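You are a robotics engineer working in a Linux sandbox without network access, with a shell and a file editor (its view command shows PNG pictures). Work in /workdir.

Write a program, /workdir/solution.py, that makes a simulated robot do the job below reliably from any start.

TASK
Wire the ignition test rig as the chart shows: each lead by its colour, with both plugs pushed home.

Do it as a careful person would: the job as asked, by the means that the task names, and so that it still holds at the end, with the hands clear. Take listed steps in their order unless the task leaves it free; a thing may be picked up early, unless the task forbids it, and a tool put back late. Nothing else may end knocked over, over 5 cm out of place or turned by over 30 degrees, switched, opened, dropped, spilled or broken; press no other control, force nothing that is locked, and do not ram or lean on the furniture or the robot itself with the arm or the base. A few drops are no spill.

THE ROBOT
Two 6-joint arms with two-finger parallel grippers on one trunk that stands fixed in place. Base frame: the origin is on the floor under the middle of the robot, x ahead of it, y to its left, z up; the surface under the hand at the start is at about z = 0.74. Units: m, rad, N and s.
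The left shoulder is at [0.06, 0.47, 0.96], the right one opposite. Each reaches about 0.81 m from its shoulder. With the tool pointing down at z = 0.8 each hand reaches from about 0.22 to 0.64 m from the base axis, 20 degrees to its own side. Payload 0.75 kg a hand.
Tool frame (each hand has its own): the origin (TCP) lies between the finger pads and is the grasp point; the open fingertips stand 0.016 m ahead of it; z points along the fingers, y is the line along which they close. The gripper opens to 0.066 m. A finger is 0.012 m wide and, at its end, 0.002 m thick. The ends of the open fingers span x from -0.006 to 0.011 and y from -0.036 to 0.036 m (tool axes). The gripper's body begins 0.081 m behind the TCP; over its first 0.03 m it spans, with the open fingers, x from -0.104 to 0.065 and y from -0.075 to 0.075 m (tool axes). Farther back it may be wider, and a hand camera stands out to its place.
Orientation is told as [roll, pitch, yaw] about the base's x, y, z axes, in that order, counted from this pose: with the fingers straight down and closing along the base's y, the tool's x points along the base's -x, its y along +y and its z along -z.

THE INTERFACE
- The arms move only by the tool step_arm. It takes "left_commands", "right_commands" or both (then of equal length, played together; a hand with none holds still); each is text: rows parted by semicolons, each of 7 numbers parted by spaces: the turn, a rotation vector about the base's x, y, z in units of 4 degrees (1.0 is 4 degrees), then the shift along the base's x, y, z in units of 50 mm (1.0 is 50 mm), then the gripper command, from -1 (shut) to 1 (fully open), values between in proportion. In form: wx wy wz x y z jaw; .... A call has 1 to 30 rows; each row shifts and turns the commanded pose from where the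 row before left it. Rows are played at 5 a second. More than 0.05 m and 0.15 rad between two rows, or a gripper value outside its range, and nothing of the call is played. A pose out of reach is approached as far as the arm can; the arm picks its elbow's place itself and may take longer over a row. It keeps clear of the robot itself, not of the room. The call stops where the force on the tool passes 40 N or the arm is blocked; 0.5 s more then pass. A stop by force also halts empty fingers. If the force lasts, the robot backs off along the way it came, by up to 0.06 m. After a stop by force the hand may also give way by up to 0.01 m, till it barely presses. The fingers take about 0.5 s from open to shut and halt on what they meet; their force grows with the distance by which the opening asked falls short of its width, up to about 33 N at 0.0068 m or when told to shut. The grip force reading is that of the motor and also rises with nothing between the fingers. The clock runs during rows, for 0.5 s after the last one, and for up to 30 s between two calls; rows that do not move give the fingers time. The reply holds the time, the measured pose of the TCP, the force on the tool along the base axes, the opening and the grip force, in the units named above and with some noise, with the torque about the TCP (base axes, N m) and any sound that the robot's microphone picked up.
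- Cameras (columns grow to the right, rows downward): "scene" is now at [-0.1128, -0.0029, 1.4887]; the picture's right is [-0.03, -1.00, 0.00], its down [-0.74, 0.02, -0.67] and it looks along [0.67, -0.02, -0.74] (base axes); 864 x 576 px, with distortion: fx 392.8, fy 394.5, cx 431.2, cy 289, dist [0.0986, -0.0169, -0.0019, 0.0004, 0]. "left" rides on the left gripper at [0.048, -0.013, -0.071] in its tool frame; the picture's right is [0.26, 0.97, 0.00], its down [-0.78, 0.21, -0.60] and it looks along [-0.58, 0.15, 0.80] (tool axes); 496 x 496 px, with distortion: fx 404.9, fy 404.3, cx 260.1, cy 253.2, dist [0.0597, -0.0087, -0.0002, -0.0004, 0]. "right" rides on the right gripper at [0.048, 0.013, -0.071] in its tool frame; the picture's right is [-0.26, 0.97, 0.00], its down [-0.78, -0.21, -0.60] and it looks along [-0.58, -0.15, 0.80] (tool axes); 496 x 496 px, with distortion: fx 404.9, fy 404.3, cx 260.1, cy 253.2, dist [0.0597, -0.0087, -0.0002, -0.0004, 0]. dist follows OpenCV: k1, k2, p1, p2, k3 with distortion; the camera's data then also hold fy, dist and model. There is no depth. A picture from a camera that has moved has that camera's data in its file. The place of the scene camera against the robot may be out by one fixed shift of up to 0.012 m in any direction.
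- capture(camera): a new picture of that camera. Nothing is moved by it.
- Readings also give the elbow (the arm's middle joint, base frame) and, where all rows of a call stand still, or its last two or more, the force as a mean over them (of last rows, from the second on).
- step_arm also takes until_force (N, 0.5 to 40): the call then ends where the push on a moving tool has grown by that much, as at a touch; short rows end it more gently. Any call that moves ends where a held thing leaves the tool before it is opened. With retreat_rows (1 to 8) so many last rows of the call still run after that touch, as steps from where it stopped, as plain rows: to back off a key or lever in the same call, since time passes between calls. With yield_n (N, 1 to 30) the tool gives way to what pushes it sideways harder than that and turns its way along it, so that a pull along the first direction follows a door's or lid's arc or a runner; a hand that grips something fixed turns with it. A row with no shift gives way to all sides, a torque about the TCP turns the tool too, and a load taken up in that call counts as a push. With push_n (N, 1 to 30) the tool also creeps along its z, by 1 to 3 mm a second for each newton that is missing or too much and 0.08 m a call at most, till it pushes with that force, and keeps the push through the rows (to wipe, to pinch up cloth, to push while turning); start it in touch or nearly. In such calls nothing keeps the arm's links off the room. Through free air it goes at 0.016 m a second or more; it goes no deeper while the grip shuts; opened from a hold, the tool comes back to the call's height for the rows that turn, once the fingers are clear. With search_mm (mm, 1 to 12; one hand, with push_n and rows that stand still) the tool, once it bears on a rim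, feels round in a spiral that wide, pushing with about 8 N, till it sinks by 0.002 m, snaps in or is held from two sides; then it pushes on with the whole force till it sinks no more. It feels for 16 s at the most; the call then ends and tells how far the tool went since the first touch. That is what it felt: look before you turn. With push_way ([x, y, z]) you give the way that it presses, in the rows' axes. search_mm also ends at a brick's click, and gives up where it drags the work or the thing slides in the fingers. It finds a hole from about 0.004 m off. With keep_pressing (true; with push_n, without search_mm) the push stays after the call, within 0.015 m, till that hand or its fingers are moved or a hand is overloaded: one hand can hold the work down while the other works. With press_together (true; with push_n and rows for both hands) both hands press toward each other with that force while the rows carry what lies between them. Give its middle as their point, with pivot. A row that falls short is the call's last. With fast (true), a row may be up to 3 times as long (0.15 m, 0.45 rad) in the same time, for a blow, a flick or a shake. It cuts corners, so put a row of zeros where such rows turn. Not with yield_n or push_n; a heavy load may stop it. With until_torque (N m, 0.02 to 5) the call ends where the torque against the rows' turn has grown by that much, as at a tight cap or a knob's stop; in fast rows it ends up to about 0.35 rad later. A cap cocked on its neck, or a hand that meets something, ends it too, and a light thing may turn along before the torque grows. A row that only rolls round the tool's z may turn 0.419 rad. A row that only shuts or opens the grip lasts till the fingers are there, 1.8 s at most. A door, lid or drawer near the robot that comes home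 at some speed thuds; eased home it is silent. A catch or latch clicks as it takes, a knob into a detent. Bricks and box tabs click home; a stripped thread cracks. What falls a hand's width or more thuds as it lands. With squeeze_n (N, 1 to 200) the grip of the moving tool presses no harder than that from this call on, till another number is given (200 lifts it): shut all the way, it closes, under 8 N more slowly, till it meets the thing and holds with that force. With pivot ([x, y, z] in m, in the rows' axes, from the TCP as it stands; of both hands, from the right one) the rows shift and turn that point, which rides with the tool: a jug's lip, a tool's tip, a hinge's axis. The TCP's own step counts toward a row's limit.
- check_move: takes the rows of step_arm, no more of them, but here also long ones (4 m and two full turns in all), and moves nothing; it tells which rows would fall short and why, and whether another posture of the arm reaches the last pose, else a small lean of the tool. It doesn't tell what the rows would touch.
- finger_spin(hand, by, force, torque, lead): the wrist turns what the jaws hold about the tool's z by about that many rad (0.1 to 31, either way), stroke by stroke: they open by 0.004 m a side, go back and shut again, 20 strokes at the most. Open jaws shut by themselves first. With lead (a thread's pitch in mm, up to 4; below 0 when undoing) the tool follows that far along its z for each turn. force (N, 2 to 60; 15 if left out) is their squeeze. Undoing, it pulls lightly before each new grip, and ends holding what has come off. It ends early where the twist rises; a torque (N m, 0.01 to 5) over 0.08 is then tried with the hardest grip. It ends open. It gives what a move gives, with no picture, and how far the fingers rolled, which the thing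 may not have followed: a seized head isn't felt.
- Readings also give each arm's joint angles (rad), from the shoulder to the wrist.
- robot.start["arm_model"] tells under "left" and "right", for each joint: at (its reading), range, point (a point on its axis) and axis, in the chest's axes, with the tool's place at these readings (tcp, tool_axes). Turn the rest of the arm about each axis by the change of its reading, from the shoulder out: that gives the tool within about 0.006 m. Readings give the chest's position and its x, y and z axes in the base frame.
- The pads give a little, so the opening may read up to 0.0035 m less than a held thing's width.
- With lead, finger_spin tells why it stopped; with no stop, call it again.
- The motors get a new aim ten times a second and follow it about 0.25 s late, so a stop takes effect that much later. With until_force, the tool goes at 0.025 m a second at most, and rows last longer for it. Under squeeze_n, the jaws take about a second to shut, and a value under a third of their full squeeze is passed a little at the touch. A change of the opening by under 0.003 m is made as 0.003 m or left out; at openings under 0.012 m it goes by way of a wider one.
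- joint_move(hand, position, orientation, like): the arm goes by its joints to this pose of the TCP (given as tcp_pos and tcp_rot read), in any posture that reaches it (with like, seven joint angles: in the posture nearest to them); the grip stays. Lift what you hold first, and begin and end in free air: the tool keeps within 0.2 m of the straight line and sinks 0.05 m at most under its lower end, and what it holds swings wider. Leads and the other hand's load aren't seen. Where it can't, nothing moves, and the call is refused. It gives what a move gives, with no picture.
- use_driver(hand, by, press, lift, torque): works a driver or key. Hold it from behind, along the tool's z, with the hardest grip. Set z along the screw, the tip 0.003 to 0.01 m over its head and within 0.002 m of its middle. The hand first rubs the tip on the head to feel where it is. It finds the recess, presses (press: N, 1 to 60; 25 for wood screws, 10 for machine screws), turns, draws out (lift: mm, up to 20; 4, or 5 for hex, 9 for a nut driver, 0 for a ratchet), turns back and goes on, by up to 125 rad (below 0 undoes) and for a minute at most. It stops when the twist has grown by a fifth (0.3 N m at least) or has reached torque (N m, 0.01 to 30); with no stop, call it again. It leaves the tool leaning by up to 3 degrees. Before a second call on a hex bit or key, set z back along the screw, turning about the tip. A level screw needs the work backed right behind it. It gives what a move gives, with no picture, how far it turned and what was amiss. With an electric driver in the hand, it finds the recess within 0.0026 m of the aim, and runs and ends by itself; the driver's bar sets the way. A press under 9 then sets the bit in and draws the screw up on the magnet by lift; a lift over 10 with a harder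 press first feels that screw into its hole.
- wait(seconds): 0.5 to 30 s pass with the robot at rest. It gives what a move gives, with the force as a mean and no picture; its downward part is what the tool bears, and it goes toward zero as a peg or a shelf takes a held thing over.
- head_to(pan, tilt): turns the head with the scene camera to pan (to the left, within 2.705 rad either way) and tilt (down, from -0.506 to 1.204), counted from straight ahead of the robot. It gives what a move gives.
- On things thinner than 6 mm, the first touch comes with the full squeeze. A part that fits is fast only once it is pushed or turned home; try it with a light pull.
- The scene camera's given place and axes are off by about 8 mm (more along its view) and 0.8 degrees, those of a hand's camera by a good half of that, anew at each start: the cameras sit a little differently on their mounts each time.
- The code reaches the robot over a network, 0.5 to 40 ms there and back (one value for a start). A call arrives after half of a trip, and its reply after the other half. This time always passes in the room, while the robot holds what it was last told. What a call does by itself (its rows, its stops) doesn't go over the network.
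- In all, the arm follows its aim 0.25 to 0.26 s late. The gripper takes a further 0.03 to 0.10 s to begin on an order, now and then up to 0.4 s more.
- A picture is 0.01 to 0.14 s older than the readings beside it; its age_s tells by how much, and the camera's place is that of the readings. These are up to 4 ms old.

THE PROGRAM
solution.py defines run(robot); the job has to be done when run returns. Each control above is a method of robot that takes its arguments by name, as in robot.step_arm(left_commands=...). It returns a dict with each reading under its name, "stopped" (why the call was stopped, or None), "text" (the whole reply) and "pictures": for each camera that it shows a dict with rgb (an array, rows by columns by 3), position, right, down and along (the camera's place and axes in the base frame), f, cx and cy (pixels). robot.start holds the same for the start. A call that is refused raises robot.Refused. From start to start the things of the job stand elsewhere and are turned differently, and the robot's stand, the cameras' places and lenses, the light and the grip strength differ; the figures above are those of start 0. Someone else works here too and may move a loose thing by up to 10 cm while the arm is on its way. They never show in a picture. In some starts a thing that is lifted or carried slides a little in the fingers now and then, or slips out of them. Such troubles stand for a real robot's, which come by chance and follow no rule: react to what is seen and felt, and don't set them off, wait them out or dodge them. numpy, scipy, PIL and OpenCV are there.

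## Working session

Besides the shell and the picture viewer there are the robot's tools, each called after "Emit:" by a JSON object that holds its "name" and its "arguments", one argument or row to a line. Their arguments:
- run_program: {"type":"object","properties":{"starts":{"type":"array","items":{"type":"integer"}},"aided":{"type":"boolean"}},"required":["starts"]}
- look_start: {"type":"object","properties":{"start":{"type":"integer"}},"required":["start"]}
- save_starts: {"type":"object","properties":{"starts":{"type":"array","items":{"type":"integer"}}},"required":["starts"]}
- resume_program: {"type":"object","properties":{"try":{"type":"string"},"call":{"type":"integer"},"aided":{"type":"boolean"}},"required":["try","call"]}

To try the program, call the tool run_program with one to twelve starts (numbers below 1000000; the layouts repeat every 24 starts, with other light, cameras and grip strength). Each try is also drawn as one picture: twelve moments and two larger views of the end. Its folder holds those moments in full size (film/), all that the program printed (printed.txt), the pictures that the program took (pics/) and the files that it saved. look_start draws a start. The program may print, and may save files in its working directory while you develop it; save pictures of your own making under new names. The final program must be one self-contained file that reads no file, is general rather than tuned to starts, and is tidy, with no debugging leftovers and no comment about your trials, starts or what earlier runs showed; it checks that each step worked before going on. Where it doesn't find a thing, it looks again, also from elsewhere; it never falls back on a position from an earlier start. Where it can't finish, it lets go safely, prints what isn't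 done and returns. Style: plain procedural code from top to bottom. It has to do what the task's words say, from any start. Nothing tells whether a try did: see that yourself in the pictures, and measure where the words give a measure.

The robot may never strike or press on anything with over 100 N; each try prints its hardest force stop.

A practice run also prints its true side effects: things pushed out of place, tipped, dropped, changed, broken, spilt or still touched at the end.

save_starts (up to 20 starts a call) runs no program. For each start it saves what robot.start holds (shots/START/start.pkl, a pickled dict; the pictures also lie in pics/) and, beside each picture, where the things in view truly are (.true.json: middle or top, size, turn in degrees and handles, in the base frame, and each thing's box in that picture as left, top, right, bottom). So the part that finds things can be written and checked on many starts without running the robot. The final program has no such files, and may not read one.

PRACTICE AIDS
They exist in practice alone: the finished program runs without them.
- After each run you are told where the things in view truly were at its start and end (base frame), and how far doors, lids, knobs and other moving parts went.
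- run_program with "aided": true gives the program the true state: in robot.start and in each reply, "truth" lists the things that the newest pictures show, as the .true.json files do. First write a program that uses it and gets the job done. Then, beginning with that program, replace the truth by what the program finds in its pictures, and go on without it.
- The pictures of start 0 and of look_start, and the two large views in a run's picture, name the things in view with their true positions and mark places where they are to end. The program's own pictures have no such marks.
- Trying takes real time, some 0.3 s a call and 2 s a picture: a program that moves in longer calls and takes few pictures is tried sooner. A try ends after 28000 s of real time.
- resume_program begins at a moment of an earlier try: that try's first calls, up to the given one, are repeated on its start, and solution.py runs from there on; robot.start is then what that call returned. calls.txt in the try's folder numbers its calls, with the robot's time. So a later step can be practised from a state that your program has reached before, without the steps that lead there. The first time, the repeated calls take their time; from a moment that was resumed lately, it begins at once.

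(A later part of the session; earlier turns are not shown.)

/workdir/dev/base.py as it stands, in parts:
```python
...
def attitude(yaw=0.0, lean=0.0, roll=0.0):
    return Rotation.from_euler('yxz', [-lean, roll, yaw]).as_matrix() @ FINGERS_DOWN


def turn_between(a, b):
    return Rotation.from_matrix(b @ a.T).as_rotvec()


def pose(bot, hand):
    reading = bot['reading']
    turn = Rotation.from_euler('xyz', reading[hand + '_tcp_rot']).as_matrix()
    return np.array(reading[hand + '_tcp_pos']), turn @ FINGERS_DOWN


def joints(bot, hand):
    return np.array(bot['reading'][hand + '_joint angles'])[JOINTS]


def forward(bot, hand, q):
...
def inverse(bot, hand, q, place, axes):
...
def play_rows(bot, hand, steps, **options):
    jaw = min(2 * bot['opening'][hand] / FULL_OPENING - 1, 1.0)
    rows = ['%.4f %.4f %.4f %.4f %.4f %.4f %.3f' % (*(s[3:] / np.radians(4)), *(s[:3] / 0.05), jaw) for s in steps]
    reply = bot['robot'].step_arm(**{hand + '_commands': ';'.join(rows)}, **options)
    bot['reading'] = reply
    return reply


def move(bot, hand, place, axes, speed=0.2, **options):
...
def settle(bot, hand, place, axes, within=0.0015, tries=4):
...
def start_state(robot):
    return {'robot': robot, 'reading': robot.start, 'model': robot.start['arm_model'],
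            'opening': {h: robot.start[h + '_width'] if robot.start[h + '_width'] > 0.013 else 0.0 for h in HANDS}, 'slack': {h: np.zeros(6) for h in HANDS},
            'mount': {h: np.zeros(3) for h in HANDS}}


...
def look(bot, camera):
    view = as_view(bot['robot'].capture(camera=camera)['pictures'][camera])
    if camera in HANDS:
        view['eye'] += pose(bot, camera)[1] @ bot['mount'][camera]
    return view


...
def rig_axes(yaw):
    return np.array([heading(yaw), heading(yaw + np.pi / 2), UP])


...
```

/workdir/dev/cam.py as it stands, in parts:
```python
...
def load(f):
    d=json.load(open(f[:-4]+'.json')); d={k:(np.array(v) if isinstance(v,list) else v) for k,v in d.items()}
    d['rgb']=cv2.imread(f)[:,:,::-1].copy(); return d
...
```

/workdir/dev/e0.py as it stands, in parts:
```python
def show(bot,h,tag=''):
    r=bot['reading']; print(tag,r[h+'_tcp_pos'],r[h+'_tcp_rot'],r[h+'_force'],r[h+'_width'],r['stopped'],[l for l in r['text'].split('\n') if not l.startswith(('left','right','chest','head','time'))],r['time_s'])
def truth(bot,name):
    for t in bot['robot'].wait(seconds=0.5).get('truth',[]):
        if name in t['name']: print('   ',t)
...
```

```bash
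cd /workdir && cat dev/e0.py dev/e4.py dev/e3.py dev/util.py dev/see.sh dev/mm.py
```

```text
def show(bot,h,tag=''):
    r=bot['reading']; print(tag,r[h+'_tcp_pos'],r[h+'_tcp_rot'],r[h+'_force'],r[h+'_width'],r['stopped'],[l for l in r['text'].split('\n') if not l.startswith(('left','right','chest','head','time'))],r['time_s'])
def truth(bot,name):
    for t in bot['robot'].wait(seconds=0.5).get('truth',[]):
        if name in t['name']: print('   ',t)
np.set_printoptions(precision=4,suppress=True)
def held(bot,h,v,lean=0.4,guess=None):
    p,A=pose(bot,h)
    G=attitude(0,lean,0)
    tv=dict(v,eye=G@((v['eye']-p)@A),axes=v['axes']@A@G.T)
    s0=np.r_[G@[0.0035,0,0.011],0,-0.05] if guess is None else guess
    side=np.sign(tv['eye'][1]); w=bot['reading'][h+'_width']/2
    def hidden(P):
        k=(side*(w+0.0012)-tv['eye'][1])/(P[:,1]-tv['eye'][1]); X=(tv['eye']+k[:,None]*(P-tv['eye']))@G
        return (k<1)&(X[:,2]<TIP_Z+0.001)&(X[:,0]<TIP_X[1]+0.2*(TIP_Z-X[:,2])+0.001)&(X[:,0]>TIP_X[0]-0.36*(TIP_Z-X[:,2])-0.001)
    s,q=fit_plug(tv,s0,lambda s:(s-s0)/[0.006,0.001,0.003,0.03,0.1],hidden=hidden)
    ax=plug_axis(s)
    return s,q,(s[:3]+0.025*ax)@G,ax@G
def run(robot):
    bot=start_state(robot); 
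    r=robot.wait(seconds=0.5); bot['reading']=r
    h='left'; ax=rig_axes(0.12)
    for i in range(14):
        play_rows(bot,h,[np.r_[0.00125*ax[0],0,0,0]]*2); show(bot,h,'push')
        if i in (3,7,13): look(bot,h); truth(bot,'blue bullet')
    print(bot['reading'].keys())
def run(robot):
    bot=start_state(robot); 
    r=robot.wait(seconds=0.5); bot['reading']=r
    bot['mount']['left']=np.array([-6.4,-2.5,4.4])/1000
    h='left'
    A=attitude(0.12,0.4,-0.1); ax=rig_axes(0.12)
    s,q,tip,axis=held(bot,h,look(bot,h)); print(s,q,tip,axis)
    S=np.array([0.515,0.10,0.764])
    for back in (0.03,0.015,0.008,0.004):
        settle(bot,h,S-back*ax[0]-A@tip,A,0.001); show(bot,h)
        v=look(bot,h)
        s,q,tip,axis=held(bot,h,v,guess=s); print(s,q,tip,axis)
        c,rq,sc=find_ring(v,S,ax); print('ring',c,rq,sc)
        if rq>0.4: S=c
        p,B=pose(bot,h); print('offset',ax@(S-p-B@tip))
import json,cv2,glob,numpy as np
np.set_printoptions(precision=4,suppress=True,linewidth=200)
def loadv(f,mod=None):
    f=glob.glob(f)[0]
    d=json.load(open(f[:-4]+'.json')); d['rgb']=cv2.imread(f)[:,:,::-1]
    return {'rgb': np.asarray(d['rgb'], np.float32), 'eye': np.array(d['position'], float),
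            'axes': np.array([d['right'], d['down'], d['along']], float),
            'lens': np.array([[d['f'], 0, d['cx']], [0, d['fy'], d['cy']], [0, 0, 1.0]]),'dist': np.array(d['dist'], float)}
def crop(v,pts,size=150,z=3,cols=None,centre=None,gain=1.3):
    c=np.clip(np.mean(pts,0) if centre is None else centre,size/2,np.array(v['rgb'].shape[1::-1])-size/2-1).astype(int)-size//2
    im=np.clip(v['rgb'][c[1]:c[1]+size,c[0]:c[0]+size,::-1]*gain,0,255).astype(np.uint8)
    im=cv2.resize(im,None,fx=z,fy=z,interpolation=cv2.INTER_CUBIC)
    for k,p in enumerate(pts):
        q=(p-c+0.5)*z-0.5; cv2.circle(im,(int(round(q[0])),int(round(q[1]))),1,(255,0,255) if cols is None or cols[k] else (255,255,255),-1)
    return np.ascontiguousarray(im[::-1,::-1]) if v['rgb'].shape[0]==v['rgb'].shape[1] else im
def sheet(ims,cols,out='/workdir/dev/a.png'):
    ims=list(ims)+[np.zeros_like(ims[0])]*(-len(ims)%cols)
    cv2.imwrite(out,np.vstack([np.hstack(ims[i:i+cols]) for i in range(0,len(ims),cols)]))
#!/bin/bash
# see.sh run cols scale [first last] : montage of the program's pictures
cd /workdir/runs/$1*/pics; f=$(ls *.png | grep -v ^000 | grep "${6:-png}" | sort -n | awk -F_ -v a=${4:-0} -v b=${5:-99999} '$1+0>=a && $1+0<=b'); python3 /workdir/dev/mm.py /workdir/dev/a.png $2 $3 $f
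import sys,cv2,numpy as np,os,glob
# usage: mm.py out cols scale files...
out,cols,sc=sys.argv[1],int(sys.argv[2]),float(sys.argv[3])
ims=[]
for f in sys.argv[4:]:
    im=cv2.imread(f)
    if ('left' in os.path.basename(f) or 'right' in os.path.basename(f)) and im.shape[0]==im.shape[1]: im=im[::-1,::-1].copy()
    im=cv2.resize(im,None,fx=sc,fy=sc,interpolation=cv2.INTER_AREA if sc<1 else cv2.INTER_CUBIC)
    cv2.putText(im,os.path.basename(f)[:-4],(4,14),0,0.5,(0,255,255),1)
    ims.append(im)
H=max(i.shape[0] for i in ims);W=max(i.shape[1] for i in ims)
rows=-(-len(ims)//cols)
o=np.zeros((rows*H,cols*W,3),np.uint8)
for k,i in enumerate(ims): o[k//cols*H:k//cols*H+i.shape[0],k%cols*W:k%cols*W+i.shape[1]]=i
cv2.imwrite(out,o)
```

View /workdir/start0/pics/000_scene.png

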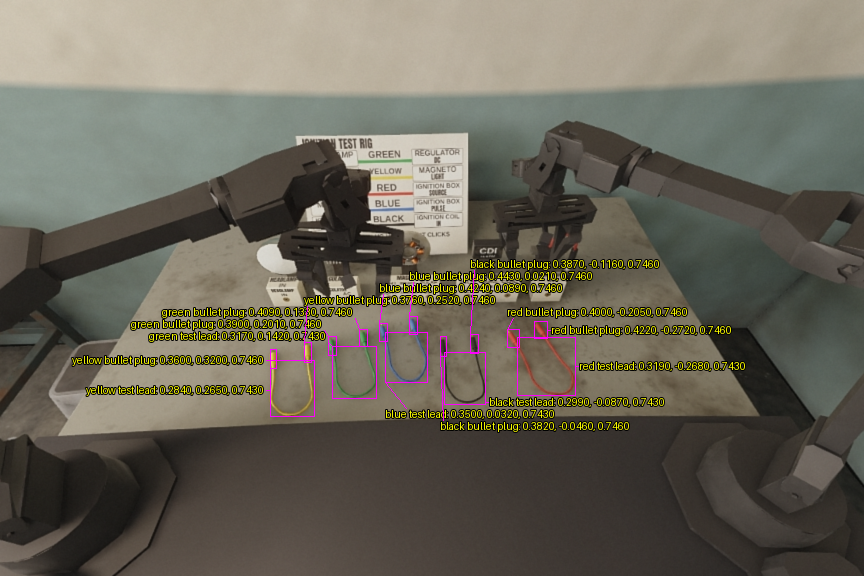

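```bash
cd /workdir && ls runs/010_start0/pics | grep png | tail -20; cat runs/009_start0/calls.txt | tail -30; cat runs/010_start0/printed.txt | cut -c1-220; cat dev/e2.py; dev/see.sh 009 3 1 0 9999 left; ls runs/009_start0/pics | grep png
```

```text
089_left.png
096_left.png
102_left.png
112_left.png
46 37.4 s step_arm
47 38.3 s step_arm
48 39.2 s step_arm
49 40.1 s step_arm
50 41.0 s step_arm
51 42.0 s step_arm
52 42.0 s capture
53 42.9 s step_arm
54 43.8 s step_arm
55 43.8 s capture
56 44.5 s step_arm
57 44.5 s capture
58 44.6 s capture
59 45.6 s wait
60 46.6 s wait
61 46.6 s capture
62 48.1 s step_arm
63 48.9 s step_arm
64 49.6 s step_arm
65 49.6 s capture
66 50.9 s step_arm
67 51.6 s step_arm
68 52.3 s step_arm
69 53.1 s step_arm
70 53.1 s capture
71 54.1 s step_arm
72 54.1 s capture
73 55.2 s step_arm
74 56.0 s step_arm
75 56.0 s capture
push [0.4844, 0.0972, 0.7752] [-0.103, -0.396, 0.157] [-10.8, 10.5, 4.2] 0.0103 None [] 57.9
push [0.4845, 0.0962, 0.7747] [-0.103, -0.395, 0.155] [-12.2, 10.1, 3.8] 0.0103 None [] 58.8
push [0.4845, 0.0951, 0.7737] [-0.102, -0.393, 0.152] [-14.4, 10.9, 3.6] 0.0103 None [] 59.8
push [0.4847, 0.0934, 0.773] [-0.099, -0.388, 0.149] [-15.4, 11.5, 4.1] 0.0103 None [] 60.7
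    {'name': 'blue bullet plug', 'centre': [0.485, 0.078, 0.762], 'size': [0.012, 0.012, 0.05], 'yaw': -91.0, 'tilt': 90, 'foot_top_z': [0.755, 0.769]}
    {'name': 'blue bullet plug', 'centre': [0.453, 0.014, 0.746], 'size': [0.012, 0.012, 0.05], 'yaw': -91.0, 'tilt': 90, 'foot_top_z': [0.739, 0.753]}
push [0.4847, 0.0917, 0.772] [-0.098, -0.386, 0.145] [-15.8, 11.4, 4.0] 0.0103 None [] 62.6
push [0.4846, 0.0905, 0.7712] [-0.096, -0.384, 0.141] [-16.8, 11.4, 4.2] 0.0103 None [] 63.5
push [0.4847, 0.0894, 0.7707] [-0.094, -0.379, 0.14] [-18.6, 12.8, 5.3] 0.0103 None [] 64.4
push [0.4849, 0.0876, 0.7696] [-0.095, -0.376, 0.136] [-21.4, 13.9, 4.6] 0.0103 None [] 65.3
    {'name': 'blue bullet plug', 'centre': [0.485, 0.072, 0.759], 'size': [0.012, 0.012, 0.05], 'yaw': -91.0, 'tilt': 90, 'foot_top_z': [0.752, 0.766]}
    {'name': 'blue bullet plug', 'centre': [0.453, 0.014, 0.746], 'size': [0.012, 0.012, 0.05], 'yaw': -91.0, 'tilt': 90, 'foot_top_z': [0.739, 0.753]}
push [0.4848, 0.0863, 0.7694] [-0.091, -0.373, 0.134] [-22.5, 14.2, 5.0] 0.0103 None [] 67.3
push [0.4851, 0.0851, 0.7683] [-0.091, -0.372, 0.131] [-23.5, 14.2, 4.6] 0.0103 None [] 68.2
push [0.4849, 0.0828, 0.7673] [-0.089, -0.369, 0.127] [-25.7, 14.9, 5.3] 0.0103 None [] 69.1
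push [0.485, 0.0824, 0.7671] [-0.087, -0.367, 0.122] [-27.2, 16.1, 4.5] 0.0103 None [] 70.0
push [0.4851, 0.0812, 0.7666] [-0.089, -0.363, 0.122] [-29.0, 15.1, 5.7] 0.0103 None [] 70.9
push [0.4861, 0.0805, 0.7657] [-0.087, -0.363, 0.118] [-27.4, 16.0, 4.6] 0.0099 None [] 71.8
    {'name': 'blue bullet plug', 'centre': [0.485, 0.066, 0.755], 'size': [0.012, 0.012, 0.05], 'yaw': -91.0, 'tilt': 90, 'foot_top_z': [0.747, 0.762]}
    {'name': 'blue bullet plug', 'centre': [0.453, 0.015, 0.746], 'size': [0.012, 0.012, 0.05], 'yaw': -91.0, 'tilt': 90, 'foot_top_z': [0.739, 0.753]}
dict_keys(['stopped', 'text', 'time_s', 'left_tcp_pos', 'left_tcp_rot', 'left_force', 'left_torque', 'left_width', 'left_grasp_force', 'left_joint angles', 'left_elbow', 'right_tcp_pos', 'right_tcp_rot', 'right_force', '
def run(robot):
    bot=start_state(robot); 
    r=robot.wait(seconds=0.5); bot['reading']=r
    bot['mount']['left']=np.array([-6.4,-2.5,4.4])/1000
    h='left'
    p=np.array([0.414,0.107,0.746]); yaw=0.38
    A=attitude(yaw,0.4,-0.1)
    settle(bot,h,p+0.05*UP-0.01*heading(yaw),A)
    v=look(bot,h)
    grid,rgb,seen=top_view(v,p[:2]-0.06,p[:2]+0.06,0.001,0.746)
    f=plug_candidates(colour_maps(rgb,0.001)['blue']*seen,grid,0.001,yaw+np.radians(np.arange(-30,30,2)),2)
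    print(f)
    f=min(f,key=lambda f:np.linalg.norm(f['place']-p)); p=f['place']; yaw=f['yaw']
    A=attitude(yaw,0.4,-0.1)
    set_jaws(bot,h,0.024)
    tip=np.array([0.0035,0,0.013])
    g=p-A@tip
    settle(bot,h,g+0.02*UP,A); show(bot,h); look(bot,h)
    for i in range(11):
        play_rows(bot,h,[np.array([0,0,-0.0015,0,0,0])]*2); show(bot,h,'down')
    look(bot,h)
    play_rows(bot,h,[np.array([0,0,0.004,0,0,0])]*2); show(bot,h,'relax')
    set_jaws(bot,h,0); show(bot,h,'shut'); look(bot,h)
    move(bot,h,pose(bot,h)[0]+0.025*UP,A); show(bot,h,'up'); look(bot,h)
    look(bot,'scene'); truth(bot,'blue')
072_left.png
076_left.png
082_left.png
084_left.png
087_left.png
```

```bash
cd /workdir && python3 dev/mm.py dev/a.png 3 1 runs/009_start0/pics/072_left.png runs/009_start0/pics/076_left.png runs/009_start0/pics/082_left.png runs/009_start0/pics/087_left.png runs/010_start0/pics/096_left.png runs/010_start0/pics/112_left.png
```

```text
(no output)
```

View /workdir/dev/a.png

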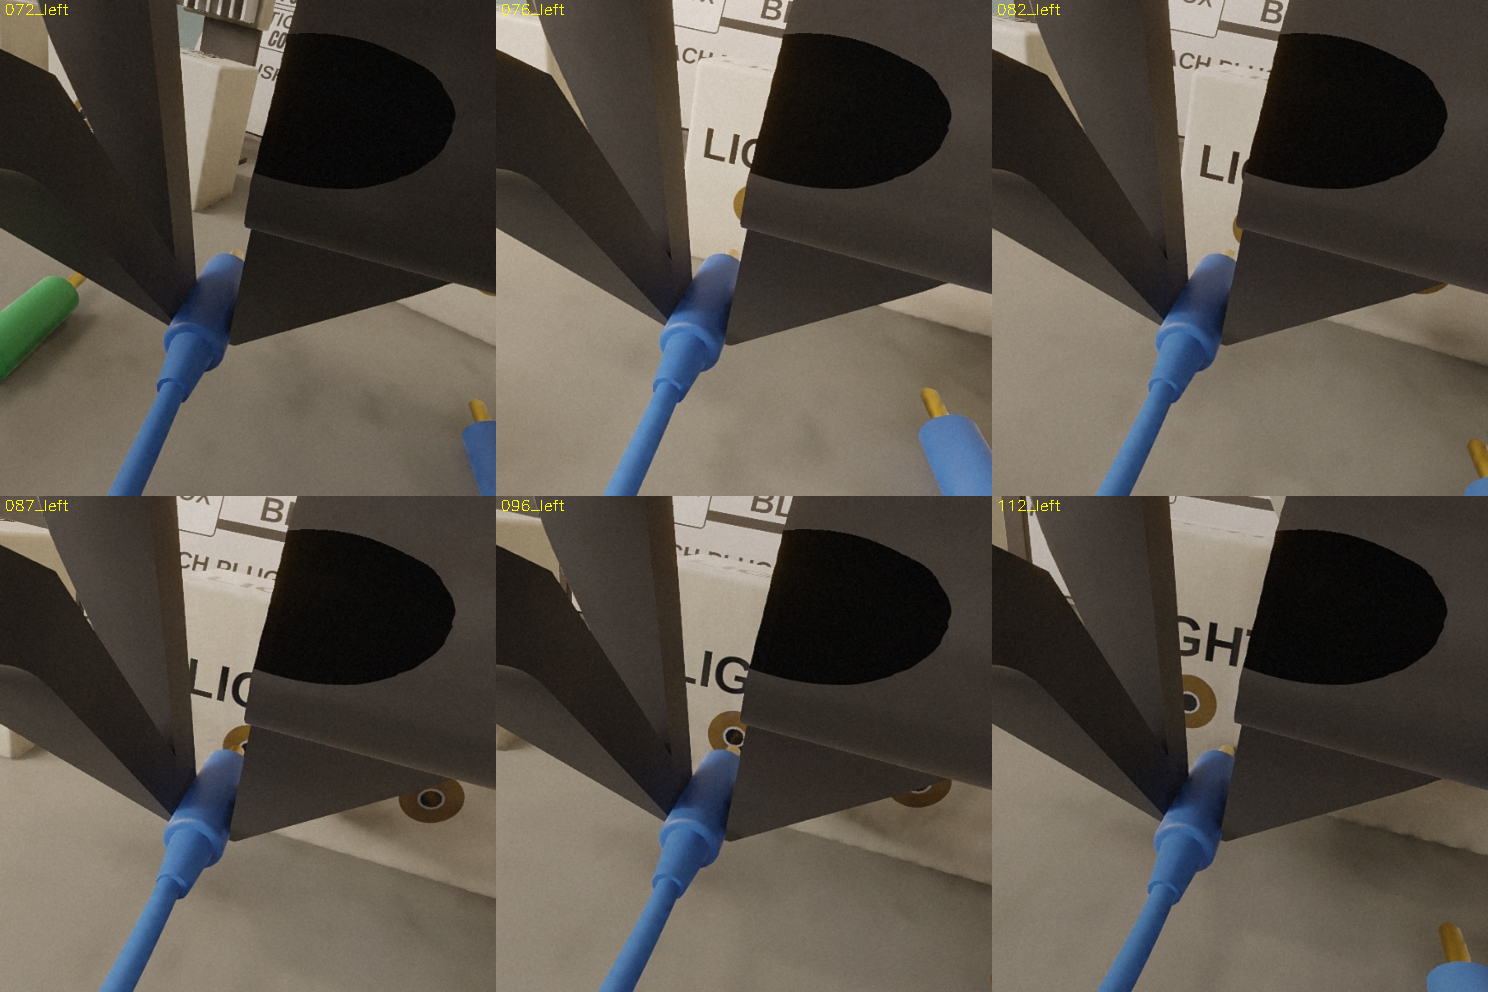

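```bash
cd /workdir && cat > dev/e5.py <<'EOF'
def run(robot):
    bot=start_state(robot); 
    r=robot.wait(seconds=0.5); bot['reading']=r
    h='left'; ax=rig_axes(0.12)
    show(bot,h,'start')
    play_rows(bot,h,[np.zeros(6)]*3,push_n=18,search_mm=6,push_way=list(ax[0])); show(bot,h,'search')
    print(bot['reading']['text'])
    look(bot,h); truth(bot,'blue bullet')
    r=robot.wait(seconds=0.5); bot['reading']=r; show(bot,h,'after')
    look(bot,'scene')
EOF
cat dev/base.py dev/e0.py dev/e5.py > solution.py
```

```text
(no output)
```

Emit:
{"name": "resume_program", "arguments": {
  "try": "runs/009_start0",
  "call": 75,
  "aided": true
}}

```text
start 0: the program ran to its end; ended at 77 s after 6 calls; force stops 0; side effects: rig blue lead a is still touched; picture: runs/011_start0/film.png
truly, at the start (base frame, m): green test lead middle [0.317, 0.142, 0.743]; green bullet plug middle [0.39, 0.201, 0.746], turned -74.0 degrees; green bullet plug middle [0.409, 0.133, 0.746], turned -74.0 degrees; yellow test lead middle [0.284, 0.265, 0.743]; yellow bullet plug middle [0.36, 0.32, 0.746], turned -76.0 degrees; yellow bullet plug middle [0.376, 0.252, 0.746], turned -76.0 degrees; red test lead middle [0.319, -0.268, 0.743]; red bullet plug middle [0.4, -0.205, 0.746], turned -72.0 degrees; red bullet plug middle [0.422, -0.272, 0.746], turned -72.0 degrees; blue test lead middle [0.35, 0.032, 0.743]; blue bullet plug middle [0.424, 0.089, 0.746], turned -74.0 degrees; blue bullet plug middle [0.443, 0.021, 0.746], turned -74.0 degrees; black test lead middle [0.299, -0.087, 0.743]; black bullet plug middle [0.382, -0.046, 0.746], turned -86.0 degrees; black bullet plug middle [0.387, -0.116, 0.746], turned -86.0 degrees
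truly, at the end (base frame, m): green test lead middle [0.317, 0.142, 0.743]; green bullet plug middle [0.39, 0.201, 0.746], turned -74.0 degrees; green bullet plug middle [0.409, 0.133, 0.746], turned -74.0 degrees; yellow test lead middle [0.284, 0.265, 0.743]; yellow bullet plug middle [0.36, 0.32, 0.746], turned -76.0 degrees; yellow bullet plug middle [0.376, 0.252, 0.746], turned -76.0 degrees; red test lead middle [0.319, -0.268, 0.743]; red bullet plug middle [0.4, -0.205, 0.746], turned -72.0 degrees; red bullet plug middle [0.422, -0.272, 0.746], turned -72.0 degrees; blue test lead middle [0.389, 0.066, 0.755]; blue bullet plug middle [0.486, 0.084, 0.753], turned -104.0 degrees; blue bullet plug middle [0.457, 0.01, 0.746], turned -102.0 degrees; black test lead middle [0.299, -0.087, 0.743]; black bullet plug middle [0.382, -0.046, 0.746], turned -86.0 degrees; black bullet plug middle [0.387, -0.116, 0.746], turned -86.0 degrees; wiring chart middle [0.776, 0.085, 0.873], turned -88.0 degrees
start [0.4846, 0.0984, 0.776] [-0.108, -0.396, 0.162] [-8.1, 8.4, 3.2] 0.0103 None [] 57.0
search [0.4885, 0.0978, 0.7648] [-0.091, -0.367, 0.049] [-16.7, -2.5, -2.6] 0.0099 None ['the left tool went since the first touch: [0.0032, 0.0044, -0.0089]'] 74.5
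time_s: 74.5
left_tcp_pos: [0.4885, 0.0978, 0.7648]
left_tcp_rot: [-0.091, -0.367, 0.049]
left_force: [-16.7, -2.5, -2.6]
left_mean force: [-16.51, 2.62, 0.32]
left_torque: [-0.32, -0.03, -0.31]
left_width: 0.0099
left_grasp_force: 32.8
left_joint angles: [0.787, 0.813, 0.0, 1.368, -0.333, 0.668, 1.051]
left_elbow: [0.2429, 0.2869, 1.123]
right_tcp_pos: [0.302, -0.4513, 1.0067]
right_tcp_rot: [0.028, -0.003, -0.005]
right_force: [1.0, 0.0, 0.1]
right_mean force: [1.14, 0.13, -0.35]
right_torque: [-0.03, -0.03, 0.02]
right_width: 0.0201
right_grasp_force: 0.0
right_joint angles: [0.054, -0.372, 0.0, 2.126, 0.028, 1.382, 0.052]
right_elbow: [0.007, -0.473, 1.2611]
left joints allow a turn about the tool's z of: [4.014, -1.92]
the left tool went since the first touch: [0.0032, 0.0044, -0.0089]
chest position: [-0.0003, -0.0002, 0.9601]
chest axes: [[1.0, 0.0, 0.0003], [0.0, 1.0, 0.0001], [-0.0003, -0.0001, 1.0]]
head pan, tilt: [0.0, 0.85]
    {'name': 'blue bullet plug', 'centre': [0.486, 0.084, 0.753], 'size': [0.012, 0.012, 0.05], 'yaw': -104.0, 'tilt': 74, 'foot_top_z': [0.738, 0.767]}
    {'name': 'blue bullet plug', 'centre': [0.457, 0.01, 0.746], 'size': [0.012, 0.012, 0.05], 'yaw': -102.0, 'tilt': 90, 'foot_top_z': [0.738, 0.753]}
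after [0.4885, 0.0983, 0.7649] [-0.089, -0.363, 0.051] [-16.6, -1.8, -2.8] 0.0099 None [] 76.6
```

```bash
cd /workdir && ls runs/011_start0/pics runs/011_start0; python3 dev/mm.py dev/a.png 2 1 $(ls runs/011_start0/pics/*left.png | tail -1) $(ls runs/011_start0/pics/*scene.png | tail -1)
```

```text
runs/011_start0:
calls.txt
film
film.png
pics
printed.txt
solution.py

runs/011_start0/pics:
090_left.json
090_left.png
094_left.json
094_left.png
097_scene.json
097_scene.png
```

View /workdir/dev/a.png

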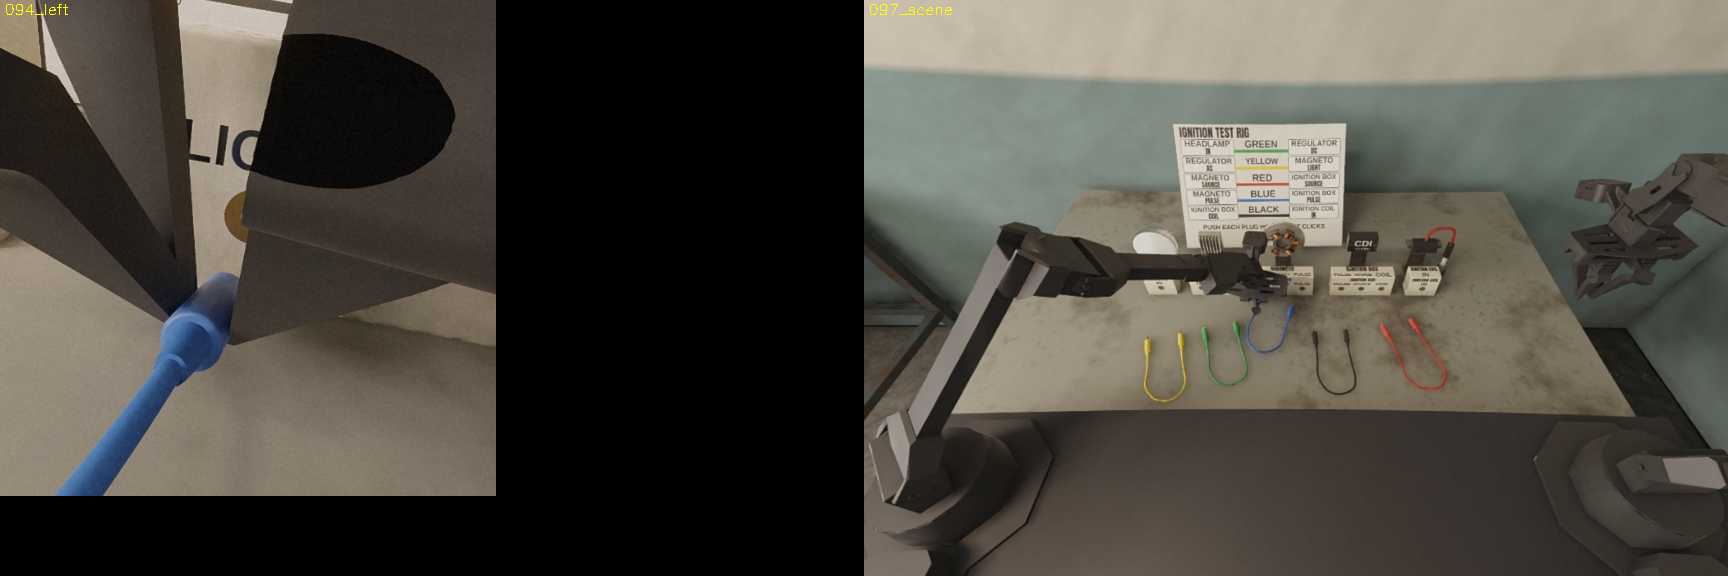

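```bash
cd /workdir && cat > dev/e6.py <<'EOF'
import pickle
def fine(bot,h):
    return inverse(bot,h,joints(bot,h),*pose(bot,h))
def run(robot):
    bot=start_state(robot); log=[]
    for h,s in (('left',1),('right',-1)):
        move(bot,h,np.array([0.3,0.45*s,1.0]),attitude())
    for h,s in (('left',1),('right',-1)):
        A=attitude(0,0.4,-0.15*s)
        settle(bot,h,np.array([0.42,0.15*s,0.83]),A)
        q=fine(bot,h); q0=q.copy()
        step=np.array([1,2.5,1.5,1.5,1.5,1.5])*1e-3
        c=np.zeros(6)
        for d in [1]*16+[-1]*32+[1]*26:
            a=forward(bot,h,q0+c); c=c+d*step; b=forward(bot,h,q0+c)
            play_rows(bot,h,[np.r_[b[0]-a[0],turn_between(a[1],b[1])]])
            r=bot['reading']; q=fine(bot,h); J=forward(bot,h,q)[2]
            log.append((h,c.copy(),q-q0,J.T@np.r_[r[h+'_force'],r[h+'_torque']],joints(bot,h)-q0))
        move(bot,h,np.array([0.3,0.45*s,1.0]),attitude())
    pickle.dump(log,open('log.pkl','wb'))
EOF
cat dev/base.py dev/e0.py dev/e6.py > solution.py
```

```text
(no output)
```

Emit:
{"name": "run_program", "arguments": {
  "starts": [0,1,2]
}}

```text
start 0: the program ran to its end; ended at 126 s after 156 calls; force stops 0; side effects: none; picture: runs/012_start0/film.png
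truly, at the start (base frame, m): green test lead middle [0.317, 0.142, 0.743]; green bullet plug middle [0.39, 0.201, 0.746], turned -74.0 degrees; green bullet plug middle [0.409, 0.133, 0.746], turned -74.0 degrees; yellow test lead middle [0.284, 0.265, 0.743]; yellow bullet plug middle [0.36, 0.32, 0.746], turned -76.0 degrees; yellow bullet plug middle [0.376, 0.252, 0.746], turned -76.0 degrees; red test lead middle [0.319, -0.268, 0.743]; red bullet plug middle [0.4, -0.205, 0.746], turned -72.0 degrees; red bullet plug middle [0.422, -0.272, 0.746], turned -72.0 degrees; blue test lead middle [0.35, 0.032, 0.743]; blue bullet plug middle [0.424, 0.089, 0.746], turned -74.0 degrees; blue bullet plug middle [0.443, 0.021, 0.746], turned -74.0 degrees; black test lead middle [0.299, -0.087, 0.743]; black bullet plug middle [0.382, -0.046, 0.746], turned -86.0 degrees; black bullet plug middle [0.387, -0.116, 0.746], turned -86.0 degrees
truly, at the end (base frame, m): green test lead middle [0.317, 0.142, 0.743]; green bullet plug middle [0.39, 0.201, 0.746], turned -74.0 degrees; green bullet plug middle [0.409, 0.133, 0.746], turned -74.0 degrees; yellow test lead middle [0.284, 0.265, 0.743]; yellow bullet plug middle [0.36, 0.32, 0.746], turned -76.0 degrees; yellow bullet plug middle [0.376, 0.252, 0.746], turned -76.0 degrees; red test lead middle [0.319, -0.268, 0.743]; red bullet plug middle [0.4, -0.205, 0.746], turned -72.0 degrees; red bullet plug middle [0.422, -0.272, 0.746], turned -72.0 degrees; blue test lead middle [0.35, 0.032, 0.743]; blue bullet plug middle [0.424, 0.089, 0.746], turned -74.0 degrees; blue bullet plug middle [0.443, 0.021, 0.746], turned -74.0 degrees; black test lead middle [0.299, -0.087, 0.743]; black bullet plug middle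 [0.382, -0.046, 0.746], turned -86.0 degrees; black bullet plug middle [0.387, -0.116, 0.746], turned -86.0 degrees

start 1: the program ran to its end; ended at 129 s after 158 calls; force stops 0; side effects: none; picture: runs/012_start1/film.png
truly, at the start (base frame, m): green test lead middle [0.269, 0.166, 0.743]; green bullet plug middle [0.356, 0.199, 0.746], turned -92.0 degrees; green bullet plug middle [0.354, 0.129, 0.746], turned -92.0 degrees; yellow test lead middle [0.367, 0.389, 0.743]; yellow bullet plug middle [0.428, 0.46, 0.746], turned -63.0 degrees; yellow bullet plug middle [0.46, 0.397, 0.746], turned -63.0 degrees; red test lead middle [0.306, -0.159, 0.743]; red bullet plug middle [0.408, -0.146, 0.746], turned -102.0 degrees; red bullet plug middle [0.393, -0.214, 0.746], turned -102.0 degrees; blue test lead middle [0.362, 0.221, 0.743]; blue bullet plug middle [0.455, 0.216, 0.746], turned -115.0 degrees; blue bullet plug middle [0.426, 0.153, 0.746], turned -115.0 degrees; black test lead middle [0.372, 0.062, 0.743]; black bullet plug middle [0.456, 0.104, 0.746], turned -86.0 degrees; black bullet plug middle [0.461, 0.034, 0.746], turned -86.0 degrees
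truly, at the end (base frame, m): green test lead middle [0.269, 0.166, 0.743]; green bullet plug middle [0.356, 0.199, 0.746], turned -92.0 degrees; green bullet plug middle [0.354, 0.129, 0.746], turned -92.0 degrees; yellow test lead middle [0.367, 0.389, 0.743]; yellow bullet plug middle [0.428, 0.46, 0.746], turned -63.0 degrees; yellow bullet plug middle [0.46, 0.397, 0.746], turned -63.0 degrees; red test lead middle [0.306, -0.159, 0.743]; red bullet plug middle [0.408, -0.146, 0.746], turned -102.0 degrees; red bullet plug middle [0.393, -0.214, 0.746], turned -102.0 degrees; blue test lead middle [0.362, 0.221, 0.743]; blue bullet plug middle [0.455, 0.216, 0.746], turned -115.0 degrees; blue bullet plug middle [0.426, 0.153, 0.746], turned -115.0 degrees; black test lead middle [0.372, 0.062, 0.743]; black bullet plug middle [0.456, 0.104, 0.746], turned -86.0 degrees; black bullet plug middle [0.461, 0.034, 0.746], turned -86.0 degrees

start 2: the program ran to its end; ended at 130 s after 157 calls; force stops 0; side effects: none; picture: runs/012_start2/film.png
truly, at the start (base frame, m): green test lead middle [0.271, 0.126, 0.743]; green bullet plug middle [0.362, 0.145, 0.746], turned -101.0 degrees; green bullet plug middle [0.35, 0.076, 0.746], turned -101.0 degrees; yellow test lead middle [0.342, 0.339, 0.743]; yellow bullet plug middle [0.428, 0.376, 0.746], turned -89.0 degrees; yellow bullet plug middle [0.429, 0.306, 0.746], turned -89.0 degrees; red test lead middle [0.356, -0.294, 0.743]; red bullet plug middle [0.454, -0.265, 0.746], turned -94.0 degrees; red bullet plug middle [0.45, -0.335, 0.746], turned -94.0 degrees; blue test lead middle [0.378, -0.007, 0.743]; blue bullet plug middle [0.46, 0.036, 0.746], turned -84.0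 degrees; blue bullet plug middle [0.467, -0.033, 0.746], turned -84.0 degrees; black test lead middle [0.29, -0.14, 0.743]; black bullet plug middle [0.353, -0.072, 0.746], turned -65.0 degrees; black bullet plug middle [0.383, -0.136, 0.746], turned -65.0 degrees
truly, at the end (base frame, m): green test lead middle [0.271, 0.126, 0.743]; green bullet plug middle [0.362, 0.145, 0.746], turned -101.0 degrees; green bullet plug middle [0.35, 0.076, 0.746], turned -101.0 degrees; yellow test lead middle [0.342, 0.339, 0.743]; yellow bullet plug middle [0.428, 0.376, 0.746], turned -89.0 degrees; yellow bullet plug middle [0.429, 0.306, 0.746], turned -89.0 degrees; red test lead middle [0.356, -0.294, 0.743]; red bullet plug middle [0.454, -0.265, 0.746], turned -94.0 degrees; red bullet plug middle [0.45, -0.335, 0.746], turned -94.0 degrees; blue test lead middle [0.378, -0.007, 0.743]; blue bullet plug middle [0.46, 0.036, 0.746], turned -84.0 degrees; blue bullet plug middle [0.467, -0.033, 0.746], turned -84.0 degrees; black test lead middle [0.29, -0.14, 0.743]; black bullet plug middle [0.353, -0.072, 0.746], turned -65.0 degrees; black bullet plug middle [0.383, -0.136, 0.746], turned -65.0 degrees
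```

```bash
cd /workdir && cat > dev/t10.py <<'EOF'
import pickle,numpy as np,sys,cv2
np.set_printoptions(precision=2,suppress=True,linewidth=200)
im=np.full((6*230,6*260,3),255,np.uint8)
k=0
for s in (0,1,2):
    L=pickle.load(open(f'runs/012_start{s}/log.pkl','rb'))
    for h in ('left','right'):
        l=[x for x in L if x[0]==h]
        c=np.array([x[1] for x in l]);q=np.array([x[2] for x in l]);t=np.array([x[3] for x in l])
        e=c-q
        K=[np.polyfit(e[:,j],t[:,j],1) for j in range(6)]
        print(s,h,'K',np.array([x[0] for x in K]),'res',np.array([np.std(t[:,j]-np.polyval(K[j],e[:,j])) for j in range(6)]))
        print('    tau max',t.max(0),'min',t.min(0),' e half range mrad',(e.max(0)-e.min(0))/2*1000)
        for j in range(6):
            sc=100/np.abs(c[:,j]).max()
            P=np.c_[j*260+130+c[:,j]*sc,k*230+115-q[:,j]*sc].astype(np.int32)
            cv2.polylines(im,[P],False,(200,0,0),1)
            for p in P: cv2.circle(im,tuple(int(a) for a in p),2,(0,0,255),-1)
        k+=1
cv2.imwrite('dev/a.png',im)
EOF
python3 dev/t10.py
```

```text
0 left K [ -37.35 -134.22 -201.3    -9.64  -43.91   -2.11] res [0.26 0.59 0.9  0.1  0.44 0.05]
    tau max [0.65 3.53 2.7  0.21 1.24 0.09] min [-0.52 -1.99 -2.28 -0.31 -1.25 -0.1 ]  e half range mrad [ 4.38 17.54  8.39 15.57  6.52 16.82]
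0 right K [  -3.6  -125.12 -154.85   -7.02  -74.54   -0.19] res [0.29 0.59 0.94 0.13 0.29 0.07]
    tau max [0.76 3.31 2.08 0.32 0.67 0.11] min [-0.66 -2.29 -2.54 -0.27 -1.32 -0.11]  e half range mrad [ 4.88 18.51 10.04 13.44  7.28 15.68]
1 left K [ -25.1  -138.69 -191.79   -5.84  -70.49   -3.96] res [0.27 0.51 0.94 0.13 0.36 0.06]
    tau max [0.67 3.41 2.63 0.29 1.09 0.12] min [-0.49 -2.41 -2.17 -0.21 -0.8  -0.1 ]  e half range mrad [ 4.58 16.93  8.88 11.47  6.24 12.24]
1 right K [ -10.24 -135.26 -214.22  -11.71 -110.61    0.03] res [0.31 0.58 0.99 0.13 0.31 0.06]
    tau max [0.65 3.26 2.93 0.29 0.94 0.14] min [-0.73 -2.21 -2.28 -0.29 -1.21 -0.1 ]  e half range mrad [ 4.96 17.29  9.85 13.97  7.79 14.08]
2 left K [ -32.66 -122.12 -144.42   -9.53  -66.65   -1.26] res [0.29 0.5  0.87 0.11 0.32 0.05]
    tau max [0.67 3.01 2.41 0.28 0.94 0.1 ] min [-0.63 -1.92 -1.98 -0.25 -0.86 -0.08]  e half range mrad [ 5.06 16.72  7.12 12.8   6.44 14.49]
2 right K [ -22.45 -125.18 -149.62   -7.68  -65.74    0.11] res [0.26 0.53 0.95 0.12 0.33 0.06]
    tau max [0.62 3.32 2.18 0.31 0.93 0.11] min [-0.74 -1.92 -1.84 -0.23 -0.85 -0.13]  e half range mrad [ 5.46 17.93  9.08 15.17  7.77 15.59]
```

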